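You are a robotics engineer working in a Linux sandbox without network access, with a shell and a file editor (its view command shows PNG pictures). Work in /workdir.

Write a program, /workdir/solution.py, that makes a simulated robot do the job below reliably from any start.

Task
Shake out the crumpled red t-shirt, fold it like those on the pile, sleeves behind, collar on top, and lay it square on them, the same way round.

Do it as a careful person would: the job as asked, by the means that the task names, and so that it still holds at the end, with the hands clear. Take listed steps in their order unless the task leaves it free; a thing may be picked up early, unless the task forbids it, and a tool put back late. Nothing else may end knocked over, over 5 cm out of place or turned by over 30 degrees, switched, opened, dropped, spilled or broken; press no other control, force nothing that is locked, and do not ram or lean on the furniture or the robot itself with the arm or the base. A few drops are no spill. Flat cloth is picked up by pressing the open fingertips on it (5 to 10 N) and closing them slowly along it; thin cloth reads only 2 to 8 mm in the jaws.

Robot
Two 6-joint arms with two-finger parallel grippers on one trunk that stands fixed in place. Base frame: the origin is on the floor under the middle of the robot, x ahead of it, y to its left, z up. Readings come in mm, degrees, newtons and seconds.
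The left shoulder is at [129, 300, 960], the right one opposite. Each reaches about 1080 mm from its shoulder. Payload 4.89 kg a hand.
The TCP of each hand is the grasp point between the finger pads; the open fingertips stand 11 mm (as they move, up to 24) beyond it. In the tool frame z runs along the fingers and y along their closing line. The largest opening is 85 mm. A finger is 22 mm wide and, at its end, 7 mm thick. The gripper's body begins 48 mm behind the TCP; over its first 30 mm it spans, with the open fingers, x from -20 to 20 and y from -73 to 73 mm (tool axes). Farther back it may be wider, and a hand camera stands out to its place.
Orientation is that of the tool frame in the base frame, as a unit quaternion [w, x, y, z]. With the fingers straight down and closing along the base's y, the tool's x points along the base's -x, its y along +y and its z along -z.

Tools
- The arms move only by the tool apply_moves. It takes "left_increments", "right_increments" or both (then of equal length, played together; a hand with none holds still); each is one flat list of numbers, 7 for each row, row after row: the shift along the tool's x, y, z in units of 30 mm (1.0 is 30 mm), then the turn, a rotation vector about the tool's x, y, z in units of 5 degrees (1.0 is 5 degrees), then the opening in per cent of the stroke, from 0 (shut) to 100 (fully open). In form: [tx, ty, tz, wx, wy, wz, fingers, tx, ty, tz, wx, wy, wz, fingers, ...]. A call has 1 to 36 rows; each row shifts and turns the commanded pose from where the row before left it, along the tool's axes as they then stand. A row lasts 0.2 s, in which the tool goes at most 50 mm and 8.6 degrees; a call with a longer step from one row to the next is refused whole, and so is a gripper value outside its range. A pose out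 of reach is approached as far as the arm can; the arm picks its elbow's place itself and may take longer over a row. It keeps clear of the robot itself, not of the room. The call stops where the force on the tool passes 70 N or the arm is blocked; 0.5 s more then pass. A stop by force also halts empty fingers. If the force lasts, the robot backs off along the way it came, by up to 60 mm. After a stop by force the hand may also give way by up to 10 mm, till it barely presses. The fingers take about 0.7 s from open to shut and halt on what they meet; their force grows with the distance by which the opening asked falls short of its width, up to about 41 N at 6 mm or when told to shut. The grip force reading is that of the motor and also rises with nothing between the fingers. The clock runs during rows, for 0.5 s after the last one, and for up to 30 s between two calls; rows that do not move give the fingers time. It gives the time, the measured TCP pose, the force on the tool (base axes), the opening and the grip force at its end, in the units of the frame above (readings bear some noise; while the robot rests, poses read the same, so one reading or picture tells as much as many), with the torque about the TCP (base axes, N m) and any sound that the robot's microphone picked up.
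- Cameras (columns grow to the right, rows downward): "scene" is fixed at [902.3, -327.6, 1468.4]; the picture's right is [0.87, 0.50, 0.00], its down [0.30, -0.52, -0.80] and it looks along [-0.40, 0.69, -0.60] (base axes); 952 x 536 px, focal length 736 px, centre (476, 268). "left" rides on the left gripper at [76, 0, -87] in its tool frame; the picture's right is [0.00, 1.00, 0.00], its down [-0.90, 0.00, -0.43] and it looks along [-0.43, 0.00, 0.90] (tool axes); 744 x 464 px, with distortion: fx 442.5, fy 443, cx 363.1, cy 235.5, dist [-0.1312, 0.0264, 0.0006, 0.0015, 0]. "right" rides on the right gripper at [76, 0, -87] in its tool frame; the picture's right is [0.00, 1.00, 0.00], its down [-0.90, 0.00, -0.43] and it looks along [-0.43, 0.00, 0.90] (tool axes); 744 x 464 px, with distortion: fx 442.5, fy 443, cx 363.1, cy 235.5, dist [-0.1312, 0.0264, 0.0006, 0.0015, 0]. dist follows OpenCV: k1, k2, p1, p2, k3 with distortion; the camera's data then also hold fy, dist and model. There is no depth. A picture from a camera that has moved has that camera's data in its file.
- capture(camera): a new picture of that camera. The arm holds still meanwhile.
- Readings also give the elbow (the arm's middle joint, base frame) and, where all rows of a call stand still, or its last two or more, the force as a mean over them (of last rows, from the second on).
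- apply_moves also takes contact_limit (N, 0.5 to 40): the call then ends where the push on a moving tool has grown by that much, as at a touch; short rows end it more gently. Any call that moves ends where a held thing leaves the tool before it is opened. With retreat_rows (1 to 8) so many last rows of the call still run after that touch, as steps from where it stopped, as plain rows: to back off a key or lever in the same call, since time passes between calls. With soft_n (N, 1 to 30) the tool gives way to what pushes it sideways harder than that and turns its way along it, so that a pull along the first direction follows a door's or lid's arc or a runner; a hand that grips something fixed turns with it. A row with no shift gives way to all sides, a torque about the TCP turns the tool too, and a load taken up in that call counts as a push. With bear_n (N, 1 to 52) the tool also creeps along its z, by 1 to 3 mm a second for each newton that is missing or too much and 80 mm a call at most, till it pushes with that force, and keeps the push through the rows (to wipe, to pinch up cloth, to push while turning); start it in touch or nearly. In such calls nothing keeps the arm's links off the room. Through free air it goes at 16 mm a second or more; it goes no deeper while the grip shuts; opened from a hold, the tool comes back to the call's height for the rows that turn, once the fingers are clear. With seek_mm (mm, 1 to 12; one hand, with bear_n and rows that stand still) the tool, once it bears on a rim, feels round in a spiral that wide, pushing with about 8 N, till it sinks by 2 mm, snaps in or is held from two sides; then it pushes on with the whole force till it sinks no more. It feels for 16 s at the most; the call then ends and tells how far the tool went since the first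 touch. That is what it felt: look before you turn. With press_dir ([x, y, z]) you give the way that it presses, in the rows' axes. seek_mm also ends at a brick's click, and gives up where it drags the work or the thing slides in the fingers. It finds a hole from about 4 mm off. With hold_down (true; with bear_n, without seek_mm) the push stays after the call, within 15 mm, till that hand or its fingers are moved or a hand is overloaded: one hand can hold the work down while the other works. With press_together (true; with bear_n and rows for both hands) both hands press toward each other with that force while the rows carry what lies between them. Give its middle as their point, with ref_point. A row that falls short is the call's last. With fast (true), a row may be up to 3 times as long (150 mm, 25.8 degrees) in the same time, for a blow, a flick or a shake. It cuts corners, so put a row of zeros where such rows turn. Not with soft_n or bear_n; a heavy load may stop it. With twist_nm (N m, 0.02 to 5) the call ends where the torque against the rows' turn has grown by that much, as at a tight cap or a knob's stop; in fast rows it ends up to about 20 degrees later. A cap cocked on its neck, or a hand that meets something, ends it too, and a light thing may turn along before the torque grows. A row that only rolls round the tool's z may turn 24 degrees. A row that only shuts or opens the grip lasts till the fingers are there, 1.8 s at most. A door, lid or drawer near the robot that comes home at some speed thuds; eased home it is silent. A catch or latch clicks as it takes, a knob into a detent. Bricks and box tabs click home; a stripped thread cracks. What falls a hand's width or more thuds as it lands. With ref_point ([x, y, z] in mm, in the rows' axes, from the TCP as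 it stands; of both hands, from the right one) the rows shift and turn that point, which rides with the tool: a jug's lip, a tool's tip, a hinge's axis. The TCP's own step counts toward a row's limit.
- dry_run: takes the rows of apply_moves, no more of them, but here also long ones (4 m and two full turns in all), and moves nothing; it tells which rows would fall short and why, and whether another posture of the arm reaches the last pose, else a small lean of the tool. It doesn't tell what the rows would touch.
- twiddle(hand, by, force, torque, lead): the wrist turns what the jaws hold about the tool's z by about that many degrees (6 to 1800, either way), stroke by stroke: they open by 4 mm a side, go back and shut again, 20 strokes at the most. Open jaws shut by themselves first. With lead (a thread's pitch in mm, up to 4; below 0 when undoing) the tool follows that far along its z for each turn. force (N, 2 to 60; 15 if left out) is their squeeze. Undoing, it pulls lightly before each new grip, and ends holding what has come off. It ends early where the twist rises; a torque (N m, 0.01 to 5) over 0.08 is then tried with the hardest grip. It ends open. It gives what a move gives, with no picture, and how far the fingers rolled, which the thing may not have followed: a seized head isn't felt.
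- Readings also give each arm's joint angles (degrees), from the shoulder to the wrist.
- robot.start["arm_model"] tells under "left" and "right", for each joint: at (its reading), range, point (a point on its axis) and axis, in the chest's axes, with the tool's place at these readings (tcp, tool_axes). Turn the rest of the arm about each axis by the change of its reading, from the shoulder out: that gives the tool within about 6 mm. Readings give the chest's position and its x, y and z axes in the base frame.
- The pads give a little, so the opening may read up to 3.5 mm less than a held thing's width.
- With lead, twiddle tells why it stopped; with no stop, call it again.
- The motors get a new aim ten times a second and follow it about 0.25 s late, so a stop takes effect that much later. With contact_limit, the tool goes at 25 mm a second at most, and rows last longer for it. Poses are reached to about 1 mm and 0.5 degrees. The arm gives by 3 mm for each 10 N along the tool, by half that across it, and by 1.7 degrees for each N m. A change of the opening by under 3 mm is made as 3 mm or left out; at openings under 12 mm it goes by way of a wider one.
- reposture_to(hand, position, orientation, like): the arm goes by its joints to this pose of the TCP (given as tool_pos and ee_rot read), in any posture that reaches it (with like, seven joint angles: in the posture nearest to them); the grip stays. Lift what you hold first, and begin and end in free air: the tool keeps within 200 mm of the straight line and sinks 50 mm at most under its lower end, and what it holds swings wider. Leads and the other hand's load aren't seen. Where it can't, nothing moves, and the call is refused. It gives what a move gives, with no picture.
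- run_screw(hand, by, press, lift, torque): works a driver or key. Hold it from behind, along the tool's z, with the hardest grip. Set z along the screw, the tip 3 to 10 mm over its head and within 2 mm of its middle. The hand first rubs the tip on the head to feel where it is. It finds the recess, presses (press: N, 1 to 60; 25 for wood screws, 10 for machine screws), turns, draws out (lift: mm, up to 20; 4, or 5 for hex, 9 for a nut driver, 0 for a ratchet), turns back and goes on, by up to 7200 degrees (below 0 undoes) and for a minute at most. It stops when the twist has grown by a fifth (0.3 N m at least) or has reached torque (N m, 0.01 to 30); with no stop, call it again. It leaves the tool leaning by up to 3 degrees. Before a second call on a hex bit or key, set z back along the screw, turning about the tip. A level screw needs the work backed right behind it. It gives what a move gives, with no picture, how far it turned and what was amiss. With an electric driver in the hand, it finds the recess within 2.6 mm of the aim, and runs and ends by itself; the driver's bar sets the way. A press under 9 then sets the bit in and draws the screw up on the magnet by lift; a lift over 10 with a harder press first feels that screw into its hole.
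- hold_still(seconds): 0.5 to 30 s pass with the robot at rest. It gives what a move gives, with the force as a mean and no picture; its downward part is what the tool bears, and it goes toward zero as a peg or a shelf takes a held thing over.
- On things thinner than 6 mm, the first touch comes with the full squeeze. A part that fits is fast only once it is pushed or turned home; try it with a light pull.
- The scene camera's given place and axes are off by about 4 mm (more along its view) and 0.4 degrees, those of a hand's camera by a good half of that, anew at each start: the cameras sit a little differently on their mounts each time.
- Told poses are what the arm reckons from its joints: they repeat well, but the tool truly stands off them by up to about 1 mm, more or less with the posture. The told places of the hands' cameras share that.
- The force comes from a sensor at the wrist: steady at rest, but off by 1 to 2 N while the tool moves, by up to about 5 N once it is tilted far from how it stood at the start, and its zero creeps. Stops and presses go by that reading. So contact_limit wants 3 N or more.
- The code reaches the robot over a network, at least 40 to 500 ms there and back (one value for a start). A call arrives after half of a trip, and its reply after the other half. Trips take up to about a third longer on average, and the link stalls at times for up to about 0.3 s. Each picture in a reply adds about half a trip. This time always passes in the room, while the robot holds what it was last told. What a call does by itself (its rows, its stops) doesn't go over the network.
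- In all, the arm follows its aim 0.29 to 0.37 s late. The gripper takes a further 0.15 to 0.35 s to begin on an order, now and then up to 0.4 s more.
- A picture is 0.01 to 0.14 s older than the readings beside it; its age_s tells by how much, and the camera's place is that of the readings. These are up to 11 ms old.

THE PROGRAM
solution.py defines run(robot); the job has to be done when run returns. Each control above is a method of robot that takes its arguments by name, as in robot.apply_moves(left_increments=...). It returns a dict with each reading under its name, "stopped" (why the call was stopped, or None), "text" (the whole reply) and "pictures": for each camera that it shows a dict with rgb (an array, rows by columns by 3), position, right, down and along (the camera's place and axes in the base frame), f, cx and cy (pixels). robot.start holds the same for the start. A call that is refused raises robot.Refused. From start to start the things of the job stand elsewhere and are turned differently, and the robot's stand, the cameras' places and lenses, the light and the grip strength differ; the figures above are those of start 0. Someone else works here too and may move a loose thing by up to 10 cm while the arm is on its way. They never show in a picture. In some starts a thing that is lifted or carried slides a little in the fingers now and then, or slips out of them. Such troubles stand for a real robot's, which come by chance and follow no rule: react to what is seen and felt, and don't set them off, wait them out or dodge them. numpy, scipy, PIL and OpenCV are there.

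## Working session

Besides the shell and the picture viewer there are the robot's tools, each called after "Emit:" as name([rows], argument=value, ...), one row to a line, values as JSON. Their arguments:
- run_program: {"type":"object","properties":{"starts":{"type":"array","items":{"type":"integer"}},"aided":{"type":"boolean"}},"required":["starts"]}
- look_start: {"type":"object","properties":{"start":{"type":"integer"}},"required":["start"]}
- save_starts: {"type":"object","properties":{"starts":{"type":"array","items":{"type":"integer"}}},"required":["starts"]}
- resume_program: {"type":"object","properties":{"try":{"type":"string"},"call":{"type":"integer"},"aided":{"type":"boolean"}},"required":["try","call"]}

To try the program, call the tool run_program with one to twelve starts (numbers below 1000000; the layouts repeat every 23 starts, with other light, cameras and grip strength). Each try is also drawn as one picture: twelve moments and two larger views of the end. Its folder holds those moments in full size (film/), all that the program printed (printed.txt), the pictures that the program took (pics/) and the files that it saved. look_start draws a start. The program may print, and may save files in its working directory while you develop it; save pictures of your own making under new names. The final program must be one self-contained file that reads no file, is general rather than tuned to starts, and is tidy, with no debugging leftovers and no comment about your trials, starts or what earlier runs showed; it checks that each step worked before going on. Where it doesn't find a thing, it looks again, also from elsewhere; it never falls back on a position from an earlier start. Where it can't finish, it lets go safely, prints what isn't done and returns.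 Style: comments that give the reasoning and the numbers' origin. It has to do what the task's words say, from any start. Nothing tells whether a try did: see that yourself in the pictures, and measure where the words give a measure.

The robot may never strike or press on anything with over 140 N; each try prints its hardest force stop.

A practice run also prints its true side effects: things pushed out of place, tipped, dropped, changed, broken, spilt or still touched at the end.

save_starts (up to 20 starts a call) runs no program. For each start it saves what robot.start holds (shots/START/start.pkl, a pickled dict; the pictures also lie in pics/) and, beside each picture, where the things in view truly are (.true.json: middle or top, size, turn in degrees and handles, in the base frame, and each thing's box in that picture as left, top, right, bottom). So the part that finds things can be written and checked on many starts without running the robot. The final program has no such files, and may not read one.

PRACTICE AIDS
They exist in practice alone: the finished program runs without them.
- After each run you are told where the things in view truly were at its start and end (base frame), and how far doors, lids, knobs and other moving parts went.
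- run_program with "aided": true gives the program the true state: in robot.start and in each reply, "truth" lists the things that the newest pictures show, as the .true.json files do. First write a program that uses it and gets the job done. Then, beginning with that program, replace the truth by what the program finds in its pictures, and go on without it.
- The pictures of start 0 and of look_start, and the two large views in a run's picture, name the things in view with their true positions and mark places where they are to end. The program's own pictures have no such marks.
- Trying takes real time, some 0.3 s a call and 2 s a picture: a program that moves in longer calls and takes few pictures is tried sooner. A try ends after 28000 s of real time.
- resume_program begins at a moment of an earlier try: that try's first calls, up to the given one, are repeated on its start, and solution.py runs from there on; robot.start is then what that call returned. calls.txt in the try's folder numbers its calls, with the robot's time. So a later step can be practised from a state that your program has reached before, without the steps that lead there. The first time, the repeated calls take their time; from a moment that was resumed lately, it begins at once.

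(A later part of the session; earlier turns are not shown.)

```bash
cd /workdir; ls; ls dev sol; wc -l sol/*; cat sol/a_motion.py
```

```text
dev
out
pics
runs
shots
sol
solution.py
start0
dev:
b_vision_old.py
base.py
collar.py
e1.py
e2.py
e3.py
e4.py
e5.py
e6.py
e7.py
fake.py
ff.sh
geo.py
half.json
kin.py
kinfake.py
lg.sh
log.py
m0.py
m1.py
m2.py
m3.py
mont.py
neck.py
o.py
pinches.py
t1.py
t2.py
t_b.py
t_collar.py
t_heap.py
t_heap2.py
t_heap3.py
t_neck.py
t_pile.py
t_ridge.py
v1.py
v2.py

sol:
a_motion.py
b_vision.py
c_job.py
  287 sol/a_motion.py
  231 sol/b_vision.py
  441 sol/c_job.py
  959 total
"""Shakes out a crumpled t-shirt, folds it like those on the pile and lays it on them.

1. The left hand pinches the hem corner that sticks out of the heap and lifts the shirt by it.
2. Stretched between both hands and laid down again, the shirt shows its other hem corner.
3. Held by both corners it is shaken out and spread on the table, front up, collar away.
4. Lifted by the middles of its side seams it hangs in half, and is laid down with the collar on top.
5. Lifted along one side line, that side and its sleeve drop behind. It is lowered on to the pile
   other sleeve first, and the middle panel is laid over both sides.

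All lengths are in mm and all places in the base frame.
"""
import numpy as np
import cv2
from scipy import ndimage, optimize, spatial
from scipy.spatial.transform import Rotation

HANDS = ("left", "right")
SIDE = {"left": 1.0, "right": -1.0}
EX, EY, EZ = np.eye(3)

# Heights and sizes in mm, measured in the pictures and by touch.
TABLE, PILE_TOP = 740.0, 779.0
PILE_WIDTH, PILE_LENGTH = 272.0, 344.0  # the length runs from the fold to the collar's tips
SHIRT_WIDTH, SHIRT_LENGTH = 450.0, 672.0
SLEEVE_REACH = 357.0  # from the shirt's middle to the end of a sleeve
NECKLINE_SCORE = 1.55  # see find_neckline


class Setback(Exception):
    """A step did not work, and the shirt has to be taken up anew."""


class Missed(Setback):
    """A step did not get hold of the shirt and has left it lying, so it can be tried again."""


def unit(v):
    return np.asarray(v, float) / max(np.linalg.norm(v), 1e-9)


def heading(degrees):
    return np.array([np.cos(np.radians(degrees)), np.sin(np.radians(degrees)), 0.0])


def at(xy, z):
    return np.array([xy[0], xy[1], z], float)


# ---------------------------------------------------------------------------------------------
# The arms. Their sizes are those of robot.start["arm_model"].
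# ---------------------------------------------------------------------------------------------

BASE = {hand: np.array([60.0, 420.0 * SIDE[hand], 960.0]) for hand in HANDS}
UPPER_ARM, FOREARM, WRIST_OFFSET, WRIST_LINK, WRIST_TO_TCP = 425.0, 392.0, 134.0, 100.0, 242.0
TIP = 24.0  # the shut fingertips stand this far beyond the TCP; all paths are theirs
STROKE = 85.0


def frame(azimuth, tilt, roll):
    """Tool axes with the fingers leaning by tilt from straight down towards azimuth."""
    angles = np.stack(np.broadcast_arrays(azimuth, 180.0 - np.asarray(tilt), roll), -1)
    return Rotation.from_euler("ZYZ", angles, degrees=True).as_matrix()


def tip_reach(opening):
    """How far the fingertips stand beyond the TCP: they swing back as the jaws open."""
    return 24.4 - 13.4 * (abs(opening - 12.0) / 73.0) ** 2.2


def _choices():
    grid = np.meshgrid(np.arange(-75, 76, 15), np.arange(10, 101, 10), np.arange(-180, 180, 15))
    upright = frame(0.0, 0.0, np.arange(-180, 180, 7.5))
    return np.concatenate([upright, frame(*(g.ravel() for g in grid))])


# Orientations to choose from, with azimuths counted from the way the arm points.
CHOICES = _choices()
# Radii of the balls that arm_state() strings along an arm, from the shoulder to the fingers.
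BALL_RADII = np.array([65.0] * 2 + [55.0] * 5 + [50.0] * 3 + [48.0] * 3 + [24.0] * 4 + [15.0] * 2)


def arm_state(hand, tip, axes):
    """Joint angles (rad), reach to spare and covering balls for each of the tool frames axes."""
    side, base = SIDE[hand], BASE[hand]
    x, y, z = axes[:, :, 0], axes[:, :, 1], axes[:, :, 2]
    tcp = tip - TIP * z
    wrist = tcp - WRIST_TO_TCP * z
    out = wrist - base
    radius = np.hypot(out[:, 0], out[:, 1])
    pan = np.arctan2(out[:, 1], out[:, 0]) + side * np.arcsin(WRIST_OFFSET / np.maximum(radius, WRIST_OFFSET))
    ahead = np.stack([np.cos(pan), np.sin(pan), 0 * pan], -1)
    inward = -side * np.cross(EZ, ahead)
    pitch = np.arctan2((z * ahead).sum(-1), -z[:, 2])
    link = ahead * np.cos(pitch)[:, None] + EZ * np.sin(pitch)[:, None]
    root = wrist - WRIST_LINK * link
    far, high = ((root - base) * ahead).sum(-1), root[:, 2] - base[2]
    span = np.hypot(far, high)
    bend = np.arccos(np.clip((span ** 2 - UPPER_ARM ** 2 - FOREARM ** 2) / (2 * UPPER_ARM * FOREARM), -1, 1))
    lift = np.arctan2(far, high) - np.arctan2(FOREARM * np.sin(bend), UPPER_ARM + FOREARM * np.cos(bend))
    yaw = np.arcsin(np.clip((z * inward).sum(-1), -1, 1))
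    roll = np.arctan2((y * link).sum(-1), -(x * link).sum(-1))
    elbow = base + UPPER_ARM * (ahead * np.sin(lift)[:, None] + EZ * np.cos(lift)[:, None])
    forearm_end = root - 127 * inward
    balls = [(base + elbow) / 2 + 138 * inward, elbow + 138 * inward]
    balls += [elbow + share * (forearm_end - elbow) for share in (0, 0.25, 0.5, 0.75, 1)]
    balls += [root - 165 * inward, root - 60 * inward, root, wrist, tcp - 175 * z, tcp - 115 * z]
    balls += [tcp - 87 * z + 76 * x, tcp - 100 * z - 50 * x, tcp - 60 * z + 40 * y, tcp - 60 * z - 40 * y]
    balls += [tcp - 25 * z, tcp + 5 * z]
    joints = np.stack([pan, lift, bend, pitch, yaw, roll], -1)
    return joints, UPPER_ARM + FOREARM - span, np.stack(balls, 1)


def wish(x=(0, 0, 0), y=(0, 0, 0), z=(0, 0, 0)):
    """Where the tool's axes should point; a vector's length says how much that matters."""
    return np.array([x, y, z], float).T


class Way:
    """A waypoint of the fingertips, reached at step mm a row (0.2 s).

    With level, both fingertips have to stand equally high there, as for a pinch."""

    def __init__(self, point, wishes=wish(z=-0.3 * EZ), step=140.0, level=False):
        self.point, self.wishes, self.step, self.level = np.array(point, float), wishes, step, level


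class Arms:
    """Moves the fingertips along given lines and picks tool orientations that make this possible.

    The shirt is as large as the space that both arms share, so most poses are reached only with
    the tool leaning the right way, and the forearms pass close to the wall and to each other."""

    def __init__(self, robot):
        self.robot = robot
        self.reading = robot.start
        self.aim = {hand: self.measured(hand) for hand in HANDS}
        self.opening = {hand: STROKE if self.width(hand) > 20 else 0.0 for hand in HANDS}
        self.holding = set()
        self.clearance = lambda balls: np.full(len(balls), np.inf)

    def measured(self, hand):
        w, x, y, z = self.reading[hand + "_ee_rot"]
        axes = Rotation.from_quat([x, y, z, w]).as_matrix()
        return np.array(self.reading[hand + "_tool_pos"]) + TIP * axes[:, 2], axes

    def width(self, hand):
        return self.reading[hand + "_width"]

    def tip(self, hand):
        return self.aim[hand][0].copy()

    def axes(self, hand):
        return self.aim[hand][1]

    def balls(self, hand):
        return arm_state(hand, self.tip(hand), self.axes(hand)[None])[2][0]

    def rate(self, hand, way, other_balls):
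        """The orientations worth trying at a waypoint, with their joints, balls and costs."""
        out = way.point - BASE[hand]
        axes = Rotation.from_euler("z", np.arctan2(out[1], out[0])).as_matrix() @ CHOICES
        if way.level:
            axes = axes[(abs(axes[:, 2, 1]) < 0.01) & (axes[:, 2, 2] < -0.6)]
        joints, spare, balls = arm_state(hand, way.point, axes)
        # Faults in mm or degrees: out of reach, wrist near its singularity (90) or roll limit (175),
        # elbow folded up, wrist over the arm's own base, too near the room.
        degrees = np.degrees(joints)
        fault = np.max([1 - spare, abs(degrees[:, 4]) - 62, abs(degrees[:, 5]) - 168, degrees[:, 2] - 145,
                        230 - np.hypot(*(balls[:, 10] - BASE[hand])[:, :2].T), -self.clearance(balls)], 0)
        keep = np.flatnonzero(fault <= max(0.0, np.sort(fault)[min(40, len(fault) - 1)]))
        axes, joints, spare, balls, fault = axes[keep], joints[keep], spare[keep], balls[keep], fault[keep]
        gaps = spatial.distance.cdist(balls.reshape(-1, 3), other_balls) - BALL_RADII
        gap = (gaps.min(1).reshape(len(balls), -1) - BALL_RADII).min(1)
        fault = np.maximum(np.maximum(fault, 25 - gap), 0)
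        cost = (np.linalg.norm(way.wishes, axis=0).sum() - (axes * way.wishes).sum((1, 2))
                + 0.5 * np.clip(1 - spare / 25, 0, 1) ** 2 + 0.5 * np.clip(1 - gap / 70, 0, 1) ** 2
                + 2 * (fault > 0) + 0.5 * fault)
        return axes, joints, balls, cost, fault

    def plan(self, hand, ways, other_balls):
        """The cheapest run of orientations along the waypoints, by dynamic programming."""
        weights = np.array([0.3, 0.3, 0.3, 1.0, 1.0, 0.8])
        before = arm_state(hand, self.tip(hand), self.axes(hand)[None])[0] * weights
        total, stages = np.zeros(1), []
        for way, obstacle in zip(ways, other_balls):
            axes, joints, balls, cost, fault = self.rate(hand, way, obstacle)
            alive = np.argsort(total)[:400]
            paths = spatial.distance.cdist(joints * weights, before[alive], "sqeuclidean") + total[alive]
            stages.append((axes, balls, fault, alive[paths.argmin(1)]))
            total, before = paths.min(1) + cost, joints * weights
        index, run = total.argmin(), []
        for axes, balls, fault, parent in reversed(stages):
            run.append((axes[index], balls[index], fault[index]))
            index = parent[index]
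        return run[::-1]

    def reaches(self, hand, way):
        return self.rate(hand, way, np.full((len(BALL_RADII), 3), 1e4))[4].min() == 0

    def move(self, left=(), right=(), **options):
        """Both hands pass their n-th waypoints together; a hand with fewer stays at its last."""
        given = {hand: list(ways) for hand, ways in zip(HANDS, (left, right)) if len(ways)}
        count = max(len(ways) for ways in given.values())
        fine = {hand: [] for hand in given}
        last = {hand: Way(self.tip(hand), ways[0].wishes) for hand, ways in given.items()}
        for n in range(count):
            goal = {hand: ways[min(n, len(ways) - 1)] for hand, ways in given.items()}
            # Pieces of 120 mm are short enough for what holds at their ends to hold between them.
            pieces = 1 + int(max(np.linalg.norm(goal[h].point - last[h].point) for h in given) // 120)
            for hand in given:
                a, b = last[hand], goal[hand]
                fine[hand] += [Way(a.point + s * (b.point - a.point), a.wishes + s * (b.wishes - a.wishes),
                                   b.step, b.level and s == 1) for s in np.arange(1, pieces + 1) / pieces]
            last = goal
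        length = len(next(iter(fine.values())))
        # An arm that is yet to be planned counts only with its fingertips.
        balls = {hand: [np.tile(way.point, (len(BALL_RADII), 1)) + 1e4 * (BALL_RADII > 20)[:, None]
                        for way in fine[hand]] if hand in given else [self.balls(hand)] * length
                 for hand in HANDS}
        runs = {}
        for hand in list(given) * len(given):
            if hand not in runs or max(fault for run in runs.values() for _, _, fault in run) > 0:
                other = HANDS[hand == "left"]
                runs[hand] = self.plan(hand, fine[hand], balls[other])
                balls[hand] = [placed for _, placed, _ in runs[hand]]
        rows = {hand: [] for hand in given}
        here = {hand: self.aim[hand] for hand in given}
        for n in range(length):
            there = {hand: (fine[hand][n].point, runs[hand][n][0]) for hand in given}
            turn = {hand: Rotation.from_matrix(here[hand][1].T @ there[hand][1]).as_rotvec() for hand in given}
            # A fast row may turn by 25.8 degrees; 20 leaves the wrist time to follow.
            steps = max(max(np.linalg.norm(there[h][0] - here[h][0]) / fine[h][n].step,
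                            np.degrees(np.linalg.norm(turn[h])) / 20) for h in given)
            steps = max(1, int(np.ceil(steps - 1e-6)))
            for hand in given:
                (a, axes), b = here[hand], there[hand][0]
                rows[hand] += [(a + s * (b - a), axes @ Rotation.from_rotvec(s * turn[hand]).as_matrix(),
                                self.opening[hand]) for s in np.arange(1, steps + 1) / steps]
            here = there
        return self.play(rows, **options)

    def shift(self, shifts, openings=None, **options):
        """One row for each of a hand's shifts from where it stands now, without turning it."""
        rows = {}
        for hand, offsets in shifts.items():
            jaws = np.broadcast_to(self.opening[hand] if openings is None else openings, len(offsets))
            rows[hand] = [(self.tip(hand) + offset, self.axes(hand), jaw) for offset, jaw in zip(offsets, jaws)]
        return self.play(rows, **options)

    def play(self, rows, **options):
        """Runs rows of (fingertip point, tool axes, opening in mm). True if a touch ended them."""
        for first in range(0, len(next(iter(rows.values()))), 36):
            call, fast = {}, False
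            for hand, track in rows.items():
                increments = []
                for tip, axes, opening in track[first:first + 36]:
                    old_tip, old_axes = self.aim[hand]
                    step = old_axes.T @ (tip - TIP * axes[:, 2] - old_tip + TIP * old_axes[:, 2])
                    turn = Rotation.from_matrix(old_axes.T @ axes).as_rotvec(degrees=True)
                    fast |= np.linalg.norm(step) > 49.5 or np.linalg.norm(turn) > 8.5
                    increments += [*step / 30, *turn / 5, min(100.0, 100 * opening / STROKE)]
                    self.aim[hand], self.opening[hand] = (tip, axes), opening
                call[hand + "_increments"] = [round(float(v), 5) for v in increments]
            if fast:
                call["fast"] = True
            self.reading = self.robot.apply_moves(**call, **options)
            stopped = self.reading["stopped"]
            for hand in rows:
                if stopped or np.linalg.norm(self.measured(hand)[0] - self.tip(hand)) > 8:
                    self.aim[hand] = self.measured(hand)
            self.check_hold()
            if stopped and "contact_limit" in options:
                return True
            if stopped:
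                raise Setback(f"a move was stopped ({stopped})")
        return False

    def check_hold(self):
        # Empty jaws read 0.0 mm, two layers of this cloth 2.3 mm or more.
        lost = {hand for hand in self.holding if self.width(hand) < 0.6}
        self.holding -= lost
        if lost:
            raise Setback("the cloth slipped out of the " + " and ".join(sorted(lost)) + " hand")

    def picture(self, camera):
        return self.robot.capture(camera=camera)["pictures"][camera]
```

```bash
cd /workdir; cat sol/b_vision.py
```

```text
# ---------------------------------------------------------------------------------------------
# Seeing. Cloth that lies flat is measured on a map of the table, made from the hands' pictures.
# ---------------------------------------------------------------------------------------------

CELL = 2.0
MAP_X, MAP_Y = np.arange(400.0, 1400.0, CELL), np.arange(-700.0, 1000.0, CELL)
MAP = np.stack(np.meshgrid(MAP_X, MAP_Y, indexing="ij"), -1)


def project(picture, points):
    """Pixel coordinates of points of the base frame; far outside for points not in view."""
    axes = np.array([picture[name] for name in ("right", "down", "along")])
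    x, y, depth = np.moveaxis((np.asarray(points) - picture["position"]) @ axes.T, -1, 0)
    x, y = x / np.maximum(depth, 1e-3), y / np.maximum(depth, 1e-3)
    r2 = np.minimum(x * x + y * y, 2.0)
    k1, k2, p1, p2, k3 = picture.get("dist", np.zeros(5))
    radial = 1 + r2 * (k1 + r2 * (k2 + r2 * k3))
    u = picture["cx"] + picture["f"] * (x * radial + 2 * p1 * x * y + p2 * (r2 + 2 * x * x))
    v = picture["cy"] + picture.get("fy", picture["f"]) * (y * radial + p1 * (r2 + 2 * y * y) + 2 * p2 * x * y)
    return np.where((r2 < 2.0)[..., None], np.stack([u, v], -1), -1e4).astype(np.float32)


def colours(picture, places, height):
    """The picture's colours at a 2-D array of places at this height; black where it shows none."""
    image = cv2.GaussianBlur(np.asarray(picture["rgb"], np.float32), (0, 0), 0.7)
    points = np.dstack([places, np.full(places.shape[:2], height)])
    return cv2.remap(image, project(picture, points), None, cv2.INTER_LINEAR)


def redness(rgb):
    """About 0.5 on the shirts, in light and shade, 0.05 on walls and floor, -0.2 on the table."""
    return (rgb[..., 0] - (rgb[..., 1] + rgb[..., 2]) / 2) / (rgb[..., 0] + 20.0) * 0.85


def is_red(rgb):
    return (redness(rgb) > 0.2) & (rgb[..., 2] > 0.7 * rgb[..., 1])


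def is_table(rgb):
    """Blueness is judged against the table's own in this picture: the cameras' casts differ."""
    blueness = (rgb[..., 2] - rgb[..., 0]) / (rgb[..., 2] + rgb[..., 0] + 10.0)
    seen = (rgb.sum(-1) > 0) & ~is_red(rgb)
    own = np.percentile(blueness[seen], 85) if seen.any() else 1.0
    return seen & (blueness > own - 0.085)


def disc(diameter):
    cells = 2 * int(diameter / CELL / 2) + 1
    return cv2.getStructuringElement(cv2.MORPH_ELLIPSE, (cells, cells))


def morph(mask, operation, diameter):
    return cv2.morphologyEx(mask.astype(np.uint8), operation, disc(diameter)).astype(bool)


def largest(mask):
    labels, count = ndimage.label(mask)
    return labels == 1 + np.bincount(labels.ravel())[1:].argmax() if count else mask


def outline(mask):
    """The border of the mask's largest part in mm, a point every 2 mm, anticlockwise."""
    contour = max(cv2.findContours(mask.astype(np.uint8), cv2.RETR_EXTERNAL, cv2.CHAIN_APPROX_NONE)[0], key=len)
    points = ndimage.gaussian_filter1d(MAP[contour[:, 0, 1], contour[:, 0, 0]], 1.0, axis=0, mode="wrap")
    run = np.r_[0, np.cumsum(np.linalg.norm(np.diff(points, axis=0), axis=1))]
    points = np.stack([np.interp(np.arange(0, run[-1], 2.0), run, column) for column in points.T], -1)
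    return points if cv2.contourArea(points.astype(np.float32), True) > 0 else points[::-1]


def lookup(layer, points):
    cells = np.moveaxis((np.asarray(points)[..., :2] - MAP[0, 0]) / CELL, -1, 0)
    return ndimage.map_coordinates(layer, cells, order=0, mode="nearest")


def map_of(pictures, height):
    """Where the plane at this height shows red, and where bare table. The rest is hidden or beyond.

    A heap's sides spread over the table differently in each picture, so a place counts as red
    only if no picture shows the table there."""
    views = [colours(picture, MAP, height) for picture in pictures]
    bare = np.any([morph(is_table(view), cv2.MORPH_OPEN, 6) for view in views], 0)
    red = np.any([is_red(view) for view in views], 0) & ~bare
    return morph(morph(red, cv2.MORPH_CLOSE, 6), cv2.MORPH_OPEN, 6), bare


def corners_of(border, span=36.0):
    """The outline's convex corners, sharpest first, as (tip, direction into the cloth, angle)."""
    shift = int(span / 2)
    ahead, behind = np.roll(border, -shift, 0) - border, np.roll(border, shift, 0) - border
    first = np.arctan2(ahead[:, 1], ahead[:, 0])
    angle = (np.arctan2(behind[:, 1], behind[:, 0]) - first) % (2 * np.pi)
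    peaks = np.flatnonzero((angle == ndimage.minimum_filter1d(angle, shift, mode="wrap")) & (angle < 2.6))
    return [(border[i], heading(np.degrees(first[i] + angle[i] / 2))[:2], np.degrees(angle[i]))
            for i in peaks[np.argsort(angle[peaks])]]


def left_of(direction):
    return np.array([-direction[1], direction[0]])


def azimuth_of(direction):
    return np.degrees(np.arctan2(direction[1], direction[0]))


def local(points, origin, up):
    """Points as (along up, to its left) from origin."""
    return (points - origin) @ np.array([up, left_of(up)]).T


def grid(origin, up, across, along):
    return origin + across[:, None, None] * left_of(up) + along[None, :, None] * up


def fit_line(points, way):
    """A point of the line, its direction (about as way) and how far the points stray from it."""
    vx, vy, x, y = cv2.fitLine(points.astype(np.float32), cv2.DIST_HUBER, 2.0, 0.01, 0.01).ravel().astype(float)
    direction = np.array([vx, vy]) * np.copysign(1, np.dot([vx, vy], way))
    return np.array([x, y]), direction, np.percentile(abs((points - [x, y]) @ left_of(direction)), 90)


def crossing(mask, origin, direction):
    """Where the line through origin enters and leaves the mask, as two points."""
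    run = np.arange(-700.0, 700.0)
    inside = run[largest(lookup(mask, origin + np.outer(run, direction)))]
    return origin + np.outer(inside[[0, -1]] if len(inside) else [0, 0], direction)


def crossings(mask, origin, direction, offsets):
    """The entries and the exits of lines that run so far to the left of that one."""
    return np.stack([crossing(mask, origin + offset * left_of(direction), direction) for offset in offsets], 1)


def fit_corner(picture, tip, inward):
    """Fits a cloth corner of 84 to 100 degrees that lies on the table to the picture near tip.

    Returns the misfit (the edges' mean distance, about 0.5 mm for a hem corner), the tip and the
    direction into the cloth."""
    steps = np.arange(-66.0, 67.0, 1.5)
    places = grid(tip, inward, steps, steps)
    rgb = colours(picture, places, TABLE + 3)
    seen = rgb.sum(-1) > 0
    if seen[20:-20, 20:-20].mean() < 0.7:
        return np.inf, tip, inward
    places, red, radius = places[seen], is_red(rgb)[seen], 42.0

    def misfit(pose):
        along, across = local(places, pose[:2], heading(pose[2])[:2]).T
        half = np.radians(np.clip(pose[3], 84, 100) / 2)
        wedge = np.clip((along * np.sin(half) - abs(across) * np.cos(half)) / 1.5 + 0.5, 0, 1)
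        wrong = abs(wedge - red) @ np.clip(radius - np.hypot(along, across), 0, 1)
        return wrong * 1.5 ** 2 / (2 * radius) + max(0.0, np.linalg.norm(pose[:2] - tip) - 20)

    start = np.r_[tip, azimuth_of(inward), 94]
    fit = optimize.minimize(misfit, start, method="Nelder-Mead",
                            options=dict(initial_simplex=start + 5 * np.eye(5, 4), xatol=0.4, fatol=0.02))
    return fit.fun, fit.x[:2], heading(fit.x[2])[:2]


def roughness(picture, tip, inward):
    """How fast the brightness changes just inside a corner, in thousandths for each mm.

    A corner that lies flat is evenly lit (about 4); one made by a fold is round and shaded (7 and up)."""
    first, second = (unit(inward + side * 0.9 * left_of(inward)) for side in (1, -1))
    steps = np.arange(5.0, 37.0)
    rgb = colours(picture, tip + steps[:, None, None] * first + steps[None, :, None] * second, TABLE + 3)
    light = ndimage.gaussian_filter(np.log(rgb[..., 0] + 10), 2.5, mode="nearest")
    return 1000 * np.hypot(*np.gradient(light)).mean()


def rate_corner(pictures, border, tip, inward):
    """How unlike a hem corner this corner of the outline looks, with its fitted tip and direction."""
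    fits = [(picture, *fit_corner(picture, tip, inward)) for picture in pictures]
    fits = [(4 * misfit + roughness(picture, *pose), *pose) for picture, misfit, *pose in fits if misfit < np.inf]
    if not fits:
        return np.inf, tip, inward
    costs, tips, inwards = (np.array(column) for column in zip(*fits))
    tip, inward = tips.mean(0), unit(inwards.sum(0))
    # Hem and side seam run on straight for longer than the 170 mm of a sleeve's end.
    nearest = spatial.cKDTree(border)
    edges = [[tip + k * heading(azimuth_of(inward) + side * half)[:2] for k in range(20, 300, 10)]
             for side in (1, -1) for half in (42, 46, 50)]
    straight = (nearest.query(np.array(edges))[0] < 10).mean(1).reshape(2, 3).max(1).mean()
    return costs.mean() - 8 * straight, tip, inward


def find_neckline(picture, height, near, up):
    """Looks for the seam of the front neckband within 90 mm across and 35 mm along of near.

    Returns its score and the middle of the collar's far edge. The score is the mean depth of the
    dark line in units of the picture's grain: over 2 on a front, about 1 on a back or plain cloth."""
    rgb = colours(picture, grid(near, up, np.arange(-190.0, 191.0), np.arange(-150.0, 61.0)), height)
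    inside = ndimage.binary_erosion(is_red(ndimage.gaussian_filter(rgb, (2, 2, 0))), iterations=5)
    if inside.sum() < 5000:
        return 0.0, near
    light = np.log(rgb.sum(-1) + 10)
    light -= ndimage.gaussian_filter(light, 6)
    bends = np.array([inside * ndimage.gaussian_filter(light, 1.6, order=o) for o in ((2, 0), (1, 1), (0, 2))])
    bends /= max(1.48 * np.median(abs(bends[2][inside])), 3e-4)
    sweep = np.radians(np.arange(-72, 73, 2.0))
    best = 0.0, near
    for turn in np.arange(-12, 13, 4):
        # Half width and depth of the arc: on the flat shirt, and drawn together by wrinkles.
        for wide, deep in ((86, 85), (80, 85), (86, 77), (80, 92)):
            arc = local(np.c_[wide * np.sin(sweep), -deep * np.cos(sweep) ** 1.3], 0, heading(turn)[:2])
            scores = 0
            for (u, v), tangent in zip(np.round(arc).astype(int), np.gradient(arc, axis=0)):
                a, b = left_of(unit(tangent))
                depth = np.tensordot([a * a, 2 * a * b, b * b], bends[:, 100 + u:281 + u, 115 + v:186 + v], 1)
                scores = scores + np.clip(depth, -3, 3) / len(arc)
            i, j = np.unravel_index(scores.argmax(), scores.shape)
            if scores[i, j] > best[0]:
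                best = scores[i, j], near + (i - 90) * left_of(up) + (j - 35) * up
    return best


def find_pile(picture):
    """The middle of the pile and the way its collars point, or None.

    The pile is the red thing farthest to the right. It is measured from its right and its near
    edge, because the loose shirt may touch it on the left."""
    red = morph(map_of([picture], PILE_TOP)[0] & (MAP[..., 0] > 560), cv2.MORPH_OPEN, 100)
    if not red.any():
        return None
    red &= MAP[..., 1] < MAP[red][:, 1].min() + PILE_WIDTH
    point, up, stray = fit_line(crossings(red, MAP[red].mean(0), EY[:2], range(-100, 101, 10))[0], EX[:2])
    near, far = np.median(crossings(red, point, up, np.arange(-50, 51, 10) + PILE_WIDTH / 2), 1)
    # The outline takes in the pile's near side (14 mm) and cuts off the collar's tips (12 mm).
    middle = (near + far) / 2 + 13 * up
    fits = stray < 8 and abs(np.linalg.norm(far - near) - PILE_LENGTH) < 30
    return (middle, up) if fits and find_neckline(picture, PILE_TOP, far, up)[0] > NECKLINE_SCORE else None
```

```bash
cd /workdir; cat sol/c_job.py
```

```text
# ---------------------------------------------------------------------------------------------
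# The job. Each step checks what it starts from and returns the step that follows.
# ---------------------------------------------------------------------------------------------

DOWN = wish(z=-0.3 * EZ)
ACROSS = wish(y=1.5 * EY, z=-0.3 * EZ)  # both hands alike, so that the hem hangs untwisted
# Laying cloth down, the fingers trail, so that the gripper's body keeps off what lies already.
TRAILING = wish(z=2 * unit(-1.3 * EY - EZ))
HALF_LENGTH = 356.0  # from the collar's far edge to the fold: the pile's length and 12 for the bend
SIDE_LINE = 146.0  # from the shirt's middle to a side fold: half the pile's width and 10 for the bend
SEAM_INSET = 24.0  # a finger is 22 mm wide and has to stand wholly on the cloth
TIME_LIMIT = 560.0  # seconds; the job takes about 190 when nothing has to be done twice


class Job:
    def __init__(self, robot):
        self.arms = Arms(robot)
        self.front = self.back = self.wall = None  # the table's edges
        self.pile = None  # its middle and the way its collars point
        self.lane = None  # the y along which the shirt is shaken out and spread
        self.packet = None  # where the collar of the halved shirt was laid
        self.lays = 0  # how often the shirt was laid out from the corner now in the left hand
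        self.doubted = np.zeros(2)  # the last corner that did not show from close by
        self.undone = "the shirt is not folded"

    # ----- Looking

    def look(self, **places):
        """Pictures from the hands, held open and fingers down with their tips at these places."""
        self.arms.opening.update({hand: STROKE for hand in places})
        self.arms.move(**{hand: [Way(place, 3 * frame(0.0, 0.0, 0.0))] for hand, place in places.items()})
        return [self.arms.picture(hand) for hand in places]

    def survey(self):
        """Finds the table and the pile. From 550 mm up, the two hands see the whole table."""
        for left, right in (((650, 300, 1290), (630, -200, 1290)), ((600, 380, 1380), (660, -300, 1260)),
                            ((620, 330, 1350), (660, -90, 1330))):
            pictures = self.look(left=left, right=right)
            red, bare = map_of(pictures, TABLE)
            top = largest(morph(red | bare, cv2.MORPH_OPEN, 60))
            rows, columns = np.flatnonzero(top.sum(1) > 150), np.flatnonzero(top.sum(0) > 100)
            if self.front is None and len(rows) and len(columns):
                self.front, self.back, self.wall = MAP_X[rows[0]], MAP_X[rows[-1]], MAP_Y[columns[-1]]
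            # Later on the shirt may cover the pile; then it stands where it was last seen.
            self.pile = find_pile(pictures[1]) or self.pile
            if self.pile and self.front:
                # As near the right arm as leaves room for a sleeve beside the pile.
                self.lane = max(self.pile[0][1] + 400, 130)
                self.arms.clearance = self.clearance
                return pictures
        raise Setback("the pile of folded shirts was not found")

    def clearance(self, balls):
        """How far each arm pose keeps off the walls, the table and the pile; the fingers may touch."""
        x, y, z = np.moveaxis(balls, -1, 0)
        off_pile = abs(local(balls[..., :2], *self.pile)) - [PILE_LENGTH / 2 + 14, PILE_WIDTH / 2 + 7]
        below = np.where(off_pile.max(-1) < BALL_RADII, PILE_TOP, np.where(x > self.front - BALL_RADII, TABLE, 0.0))
        gaps = np.minimum(self.wall - y, self.back - x) - 25
        gaps[:, :-2] = np.minimum(gaps, z - below - 5)[:, :-2]
        return (gaps - BALL_RADII).min(1)

    def beside_pile(self, pictures, height=TABLE + 3):
        """The map of the loose shirt, as far as it lies left of the pile; None if there is none."""
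        beside = local(MAP, *self.pile)[..., 1] > PILE_WIDTH / 2 + 22
        cloth = largest(map_of(pictures, height)[0] & beside & (MAP[..., 0] > self.front - 20))
        return cloth if cloth.sum() * CELL ** 2 > 120 ** 2 else None

    # ----- Handling

    def pinch(self, spots, opening, press, thickness, floor=TABLE):
        """Pinches up flat cloth. spots gives each hand's place and its wishes for the tool's axes.

        The fingertips touch down, go press mm deeper (3.3 N each) and shut along the table. A grip
        thinner than thickness holds only the tip of a crease, or too few layers, and is taken again
        wider and harder."""
        arms, hands = self.arms, list(spots)
        for attempt in range(3):
            arms.opening.update({hand: opening for hand in spots})
            arms.move(**{hand: [Way(at(place, floor + 80), wishes),
                                Way(at(place, floor + 16), 2 * wishes, 40, level=True)][min(attempt, 1):]
                         for hand, (place, wishes) in spots.items()})
            for hand in spots:
                if not any(arms.shift({hand: np.outer(np.arange(1, 8), -3 * EZ)}, contact_limit=4) for _ in range(4)):
                    raise Setback("the fingers found nothing to press on")
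            jaws = opening * np.array([1, 0.7, 0.35, 0])
            swing = tip_reach(opening) - tip_reach(jaws)
            arms.shift({hand: np.outer(swing * arms.axes(hand)[2, 2] - press, EZ) for hand in spots}, jaws)
            spots = {hand: spot for hand, spot in spots.items() if arms.width(hand) < thickness - attempt}
            if not spots:
                arms.holding |= set(hands)
                return
            arms.shift({hand: np.outer([0.1, 0.2, 1.5, 10], EZ) for hand in spots},
                       opening * np.array([0.4, 0.8, 1, 1]))
            opening, press = opening + 8, press + 1
        self.let_go(hands)
        raise Missed("the fingers closed on no cloth")

    def pinch_corner(self, hand, tip, inward, inset, opening, press):
        """Pinches a corner across its middle line, after a last look from close above it."""
        def spot():
            closing = at(left_of(inward), 0)
            # Of the two ways round, the one with the camera towards the robot is easier on the wrist.
            closing *= np.copysign(1, closing @ np.cross(EZ, at(tip, 0) - BASE[hand]))
            return tip + inset * inward, wish(y=closing, z=-0.5 * EZ)

        place, wishes = spot()
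        self.arms.opening[hand] = opening
        self.arms.move(**{hand: [Way(at(place, TABLE + 90), 2 * wishes, level=True)]})
        misfit, close_tip, close_inward = fit_corner(self.arms.picture(hand), tip, inward)
        if misfit < 2 and close_inward @ inward > 0.9:
            tip, inward = close_tip, close_inward
        elif np.linalg.norm(tip - self.doubted) > 20:
            # If a new look from afar finds it here again, it was only hidden from this side.
            self.doubted = tip
            raise Missed("the corner is no longer where it was seen")
        self.pinch({hand: spot()}, opening, press, 3.3)

    def let_go(self, hands, opening=40.0):
        """Opens and draws the fingers out backwards. A leaning hand rises as its lower finger sinks."""
        arms, shifts = self.arms, {}
        arms.holding -= set(hands)
        for hand in hands:
            back, lift = -arms.axes(hand)[:, 2], EZ * abs(arms.axes(hand)[2, 1]) * opening / 2
            shifts[hand] = [lift / 2, lift, lift + 0.1 * EZ, lift + 25 * back + 3 * EZ, lift + 60 * back + 20 * EZ]
        arms.shift(shifts, [opening / 2] + [opening] * 4)

    def shake(self, hands, stroke, times=2):
        """The cloth is flung out and back in one row each way, with a row of rest at the turns."""
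        self.arms.shift({hand: [stroke, stroke, 0 * stroke, 0 * stroke] * times for hand in hands})

    def span(self):
        return np.linalg.norm(self.arms.tip("left") - self.arms.tip("right"))

    def carry(self, path, span, facing=0):
        """Carries cloth stretched between the hands.

        Each waypoint is (the point between the hands, step, azimuth of the line from the right hand
        to the left, wishes). With facing +1 or -1 the tools' x stays along or against that line, as
        the creases in the fingers run."""
        self.arms.move(**{hand: [Way(np.array(middle) + SIDE[hand] * span / 2 * heading(azimuth),
                                     wishes + wish(x=1.5 * facing * heading(azimuth)), step)
                                 for middle, step, azimuth, wishes in path] for hand in HANDS})

    # ----- The steps

    def take_first_corner(self, near=None):
        pictures = self.survey()
        cloth = self.beside_pile(pictures)
        if cloth is None:
            return self.fetch
        border = outline(cloth)
        # What hangs over the table's edge makes corners too.
        rated = [rate_corner(pictures, border, tip, inward) for tip, inward, angle in corners_of(border)
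                 if angle < 135 and tip[0] > self.front + 25
                 and self.arms.reaches("left", Way(at(tip + 26 * inward, TABLE), level=True))]
        if near is not None:
            rated = [(cost + np.linalg.norm(tip - near) / 20, tip, inward) for cost, tip, inward in rated]
        if not rated:
            return lambda: self.fetch(MAP.reshape(-1, 2)[ndimage.distance_transform_edt(cloth).argmax()])
        _, tip, inward = min(rated, key=lambda corner: corner[0])
        self.pinch_corner("left", tip, inward, 26, 42, 1.3)
        self.lays = 0
        return self.lay_out

    def lay_out(self):
        """Hung from a hem corner, the shirt reaches 780 mm down, with the far shoulder lowest.

        Stretched from that corner to the shoulder, the other hem corner hangs down alone, and it
        stays behind, flat, when the hands sink forward to the table."""
        arms, y = self.arms, self.pile[0][1]
        self.lays += 1
        if "right" in arms.holding:
            self.let_go(["right"])
        top = np.array([760, y + 440, 1600])
        ahead = unit(at(top - BASE["right"], 0))
        level = wish(z=3 * ahead, x=-2 * EZ)
        lifted = at(arms.tip("left") - 20 * EX, max(arms.tip("left")[2], TABLE + 150))
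        arms.opening["right"] = STROKE
        arms.move(left=[Way(lifted, step=70), Way(top, step=100)],
                  right=[Way(arms.tip("right")), Way(top - 600 * EZ - 330 * ahead, level)])
        self.shake(["left"], -90 * EZ, 1)
        for depth in (660, 560, 440):
            grip = top - depth * EZ
            arms.opening["right"] = STROKE
            arms.move(right=[Way(grip - 150 * ahead, level), Way(grip + 25 * ahead, level, 60)])
            arms.shift({"right": [0.1 * EZ, 0.2 * EZ]}, [30, 0])
            if arms.width("right") > 1.5:
                break
        else:
            raise Setback("the right hand did not get the hanging shirt")
        arms.holding.add("right")
        span = self.span() - 15
        y += 630 - span / 2
        self.carry([((700, y, 1380), 80, 90, ACROSS)], span)
        self.shake(HANDS, -70 * EZ, 1)
        self.carry([((610, y, 1260), 70, 90, ACROSS), ((620, y, 1170), 45, 90, ACROSS),
                    ((1020, y, 810), 45, 90, ACROSS)], span)
        self.let_go(["right"], 50)
        return self.take_second_corner

    def take_second_corner(self):
        """The other hem corner is the one from which a straight edge runs to the left hand."""
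        held, y = self.arms.tip("left")[:2], self.pile[0][1]
        for place in ((620, y + 260, 1230), (560, y + 340, 1150)):
            picture, = self.look(right=place)
            cloth = self.beside_pile([picture])
            if cloth is None:
                continue
            border = outline(cloth)
            nearest = spatial.cKDTree(border)
            for tip, inward, angle in corners_of(border):
                # The hem, less what the left hand has gathered and lifted, shows 360 to 400 mm long.
                hem = held - tip
                stray = nearest.query(tip + np.outer(np.arange(30, 200, 10), unit(hem)))[0].mean()
                if angle < 128 and 335 < np.linalg.norm(hem) < 430 and stray < 22 and tip[0] > self.front + 15:
                    _, tip, inward = fit_corner(picture, tip, inward)
                    self.pinch_corner("right", tip, inward, 34, 54, 2.8)
                    return self.shake_out
        raise Setback("the second hem corner does not show")

    def shake_out(self):
        """Shakes the shirt by its hem and spreads it with the collar at the far side."""
        arms, y = self.arms, self.lane
        arms.move(**{hand: [Way(arms.tip(hand) + 120 * EZ, step=70), Way((760, y + SIDE[hand] * 180, 1470), ACROSS, 90)]
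                     for hand in HANDS})
        # Between two corner grips the hem comes taut at about 400 mm.
        if not arms.shift({hand: np.outer(np.arange(1, 21) / 20, SIDE[hand] * 55 * EY) for hand in HANDS},
                          contact_limit=4):
            raise Setback("the hands do not hold the ends of the hem")
        span = self.span() - 12
        self.carry([((760, y, 1470), 40, 90, ACROSS)], span)
        self.shake(HANDS, -90 * EX)
        # The arms cannot reach over to where the collar has to lie. So the hands draw back and swing
        # the shirt forward, and drop as the collar flies out.
        high = TABLE + SHIRT_LENGTH + 25
        far = next((x for x in range(1000, 900, -5) if arms.reaches("right", Way((x + 8, y - span / 2, high)))), 900)
        self.carry([((far, y, high), 50, 90, ACROSS)], span)
        swing = [(-220 * k / 7, 0, 0) for k in range(1, 8)] + [(-220, 0, 0), (-110, 0, 0), (0, 0, 0)]
        drop = [(0, 0, -20), (0, 0, -80), (-20, 0, -150), (-70, 0, -220)]
        arms.shift({hand: np.array(swing + drop, float) for hand in HANDS})
        # Dragging the hem out over the table's edge pulls the rest flat.
        self.carry([((self.front, y, 900), 60, 90, ACROSS), ((self.front - 133, y, 775), 45, 90, ACROSS)], span)
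        self.let_go(HANDS)
        return self.fold_in_half

    def fold_in_half(self):
        arms, y = self.arms, self.lane
        pictures = self.look(left=(690, y + 60, 1290), right=(620, y - 290, 1220))
        cloth = self.beside_pile(pictures[:1])
        if cloth is None:
            raise Setback("the shirt is not on the table")
        # The side seams show between the table's edge and the sleeves, which end 320 mm from the collar.
        end = crossing(cloth, np.array([self.front, y]), EX[:2])[1, 0]
        if end < self.front + HALF_LENGTH + 25:
            raise Setback("too little of the shirt lies on the table")
        edges = crossings(cloth, np.array([0, y]), EY[:2], -np.linspace(self.front + 12, end - 320, 20))
        seams = [fit_line(points, EX[:2]) for points in edges]
        (right, right_up, right_stray), (left, left_up, left_stray) = seams
        if not SHIRT_WIDTH - 45 < left[1] - right[1] < SHIRT_WIDTH + 35 or max(left_stray, right_stray) > 12:
            raise Setback("the shirt does not lie flat")
        up = unit(left_up + right_up)
        near = crossing(cloth, (left + right) / 2, up)[1]
        score, neck = find_neckline(pictures[0], TABLE + 3, near, up)
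        if score < NECKLINE_SCORE:
            picture, = self.look(left=(800, near[1], 1020))
            score, neck = find_neckline(picture, TABLE + 3, near, up)
        if score < NECKLINE_SCORE:
            return lambda: self.turn_over(left, right)
        # The shirt lies a little sheared. The fold has to run like its shoulders more than square to its seams.
        offsets = np.arange(95, 166, 10)
        shoulders = crossings(cloth, neck, up, offsets)[1] - crossings(cloth, neck, up, -offsets)[1]
        tilt = np.median([azimuth_of(line) for line in shoulders]) - 90 - azimuth_of(up)
        up = heading(azimuth_of(up) + 0.75 * np.clip(tilt, -10, 10))[:2]
        line, spots = left_of(up), {}
        for hand, (point, along, _) in zip(("right", "left"), seams):
            on_seam = point - along * ((point - neck) @ up + HALF_LENGTH) / (along @ up)
            spots[hand] = on_seam - SIDE[hand] * SEAM_INSET * line, wish(x=-1.5 * at(line, 0), z=-EZ)
        if min(place[0] for place, _ in spots.values()) < self.front + 28:
            raise Setback("the shirt's middle lies too near the table's edge")
        opening = 48
        self.pinch(spots, opening, 2.3, 3.3)
        hang = HALF_LENGTH + 10 - opening / 2  # to the collar's tips, less the crease in the fingers
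        high = TABLE + hang + 110
        middle = (spots["left"][0] + spots["right"][0]) / 2
        self.carry([(at(middle, 870), 50, 90, DOWN)], self.span(), -1)
        # Stretched by 6 %, the fold hangs straight and its corners are not pulled out of shape.
        span = 1.06 * (SHIRT_WIDTH - 2 * SEAM_INSET)
        self.carry([((760, y, high), 70, 90, DOWN)], span, -1)
        self.shake(HANDS, -70 * EX)
        # A quarter turn brings the collar half to the pile's side. Laid away from the pile it ends on top,
        # with its far side line where both arms reach it. The left arm reaches no farther right than -85.
        x, y = 765, max(self.pile[0][1] + PILE_WIDTH / 2 + 22, -85)
        end = y + hang + 25
        self.carry([((x, y + 60, high), 60, 30, DOWN), ((x, y, high), 50, 0, DOWN)], span, -1)
        self.carry([((x, y, TABLE + hang + 15), 30, 0, DOWN), ((x, end - 150, TABLE + 165), 45, 0, DOWN),
                    ((x, end - 45, TABLE + 55), 45, 0, TRAILING), ((x, end, TABLE + 18), 25, 0, TRAILING)], span, -1)
        self.let_go(HANDS, 30)
        self.packet = np.array([x, end - hang + 20])
        return self.fold_onto_pile

    def measure_packet(self):
        """The collar's far edge, the middle of the fold, and the direction from the fold to the collar."""
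        x, y = self.packet
        for place in ((690, y + 200, 1280), (700, y + 120, 1180)):
            pictures = self.look(left=place, right=(630, min(self.pile[0][1] + 30, y - 230), 1270))
            self.pile = find_pile(pictures[1]) or self.pile
            cloth = self.beside_pile(pictures[:1], TABLE + 8)
            if cloth is None:
                continue
            fold, near = crossings(cloth, np.array([x, y]), -EY[:2], np.arange(-130, 161, 10))
            point, line, stray = fit_line(fold, EX[:2])
            up = -left_of(line)
            score, neck = find_neckline(pictures[0], TABLE + 8, np.array([x, np.median(near[8:19, 1])]), up)
            if score > NECKLINE_SCORE and stray < 12 and abs((neck - point) @ up - HALF_LENGTH + 7) < 30:
                # The near side hangs over the table's edge, so the middle is reckoned from the far seam.
                seam = np.median(crossings(cloth, point, line, -np.arange(25, 70, 5))[1], 0)
                return neck, point + ((seam - point) @ line - SHIRT_WIDTH / 2 - 4) * line, up
        raise Setback("the shirt does not lie in half with its collar on top")

    def fold_onto_pile(self):
        neck, fold, up = self.measure_packet()
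        # The hem ends 50 mm short of the collar's edge; the right hand's grip has to take it in.
        places = {"right": neck + SIDE_LINE * left_of(up) - 78 * up, "left": fold + SIDE_LINE * left_of(up) + 35 * up}
        opening = 52
        self.pinch({hand: (place, wish(x=-1.5 * at(up, 0), z=-EZ)) for hand, place in places.items()}, opening, 3.3, 4.6)
        span, crease = 1.02 * self.span(), opening / 2
        middle, collar = self.pile
        before, after = azimuth_of(places["left"] - places["right"]) % 360, azimuth_of(collar) + 180

        def over_pile(inset, height):
            """So far in from the pile's left edge. The grips' middle lies 21 mm nearer than the packet's."""
            return at(middle - 21 * collar + (PILE_WIDTH / 2 + 5 - inset) * left_of(collar), PILE_TOP + 2 + height)

        # What hangs is the middle panel and, below it, the other side with its sleeve. That side is
        # laid out towards the pile's right edge; there the hands turn back and lay the panel over it.
        panel = 2 * SIDE_LINE - 10
        hang = SIDE_LINE + SLEEVE_REACH - crease
        turn = panel - crease + 30  # the sleeve's bulk and the bend at the edge take 30 mm
        touch = panel + turn - hang - 40
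        between = (places["left"] + places["right"]) / 2
        self.carry([(at(between, 880), 40, before, DOWN)], span, 1)
        self.carry([(at(between, PILE_TOP + hang + 50), 60, before, DOWN),
                    (over_pile(touch, hang + 70), 60, after, DOWN)], span, 1)
        self.shake(HANDS, 50 * EY)
        self.carry([(over_pile(touch, hang + height), 40, after, DOWN) for height in (50, 45, 40)]
                   + [(over_pile(panel - 10, turn + 10), 45, after, DOWN)], span, 1)
        self.carry([(over_pile(crease + 38, 62), 45, after, TRAILING),
                    (over_pile(crease - 7, 26), 25, after, TRAILING)], span, 1)
        self.let_go(HANDS, 30)
        return self.inspect

    def inspect(self):
        """Measures the folded shirt against the pile. Only a plainly bad fold is worth undoing."""
        middle, up = self.pile
        height = PILE_TOP + 18
        for x, z in ((650, 1230), (720, 1120)):
            pictures = self.look(left=(690, middle[1] + 400, 1200), right=(x, middle[1], z))
            score, neck = find_neckline(pictures[1], height, middle + PILE_LENGTH / 2 * up, up)
            if x == 650:
                red = map_of(pictures[1:], height)[0] & (MAP[..., 0] > self.front - 20)
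                stack = local(MAP[largest(morph(red, cv2.MORPH_OPEN, 14))], middle, up)
            if score > NECKLINE_SCORE:
                break
        overhang = (abs(stack) - [PILE_LENGTH / 2 + 7, PILE_WIDTH / 2 + 7]).max(initial=0)
        off = max(overhang, abs(local(neck, middle, up) - [PILE_LENGTH / 2, 0]).max())
        if score < NECKLINE_SCORE:
            self.undone = "the collar does not show on top of the pile"
        else:
            self.undone = None if off <= 25 else f"the folded shirt lies {off:.0f} mm off the pile"
        if (score < NECKLINE_SCORE or off > 40) and self.arms.reading["t"] < TIME_LIMIT - 260:
            print(self.undone)
            return self.fetch
        return None

    # ----- Ways back

    def turn_over(self, left, right):
        """The back is up. Taken up by the other hem corner first, the shirt will come down front up."""
        print("the shirt lies with its back up")
        spots = {hand: (np.array([self.front + 60, seam[1] - SIDE[hand] * SEAM_INSET]), wish(x=-1.5 * EY, z=-EZ))
                 for hand, seam in zip(HANDS, (left, right))}
        self.pinch(spots, 48, 2.3, 3.3)
        # This draws the hem, which hangs 220 mm over the edge, up on to the table.
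        y = (left[1] + right[1]) / 2
        self.carry([((self.front + 90, y, 800), 30, 90, DOWN), ((self.front + 400, y, 810), 40, 90, DOWN)],
                   self.span(), -1)
        self.let_go(HANDS)
        return lambda: self.take_first_corner(np.array([self.front + 130, right[1]]))

    def fetch(self, place=None):
        """Picks the shirt up anyhow, from this place or else from the pile."""
        self.undone = "the shirt is not folded"
        place, floor = (self.pile[0], PILE_TOP + 30) if place is None else (place, TABLE + 30)
        hand = "left" if place[1] > self.lane else "right"
        self.pinch({hand: (place, DOWN)}, 60, 2.0, 3.3, floor)
        return self.put_down

    def put_down(self):
        """Lays what still hangs from a hand on the free part of the table, and clears the hands."""
        arms = self.arms
        keeper = next((hand for hand in HANDS if hand in arms.holding), None)
        free = [hand for hand in HANDS if hand != keeper]
        self.let_go(free)
        arms.move(**{hand: [Way((570, 130 + SIDE[hand] * 430, 1200))] for hand in free})
        if keeper:
            tip, side = arms.tip(keeper), SIDE[keeper]
            arms.move(**{keeper: [Way(at(tip, max(tip[2], 1000)), step=70), Way((740, self.lane, 1450), step=90),
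                                  Way((740, self.lane - 60 * side, 1300), step=45),
                                  Way((860, self.lane + 130 + 270 * side, 810), step=45)]})
            self.let_go([keeper])
        return self.take_first_corner

    def way_back(self, step, setback, misses):
        if isinstance(setback, Missed) and misses < 3:
            return step
        on_hem = step in (self.lay_out, self.take_second_corner, self.shake_out)
        return self.lay_out if on_hem and "left" in self.arms.holding and self.lays < 2 else self.put_down

    def work(self):
        step, misses, setbacks = self.take_first_corner, 0, 0
        while step and setbacks < 12 and (self.arms.reading["t"] < TIME_LIMIT or step == self.inspect):
            try:
                step, misses = step(), 0
            except (Setback, self.arms.robot.Refused) as setback:
                print(setback)
                misses, setbacks = misses + 1, setbacks + 1
                step = self.way_back(step, setback, misses)
        if step:
            self.put_down()


def run(robot):
    job = Job(robot)
    try:
        job.work()
    except (Setback, robot.Refused) as setback:
        print(setback)
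        job.let_go(HANDS)
    print(f"Not done: {job.undone}." if job.undone else "The shirt lies folded on the pile.")
```

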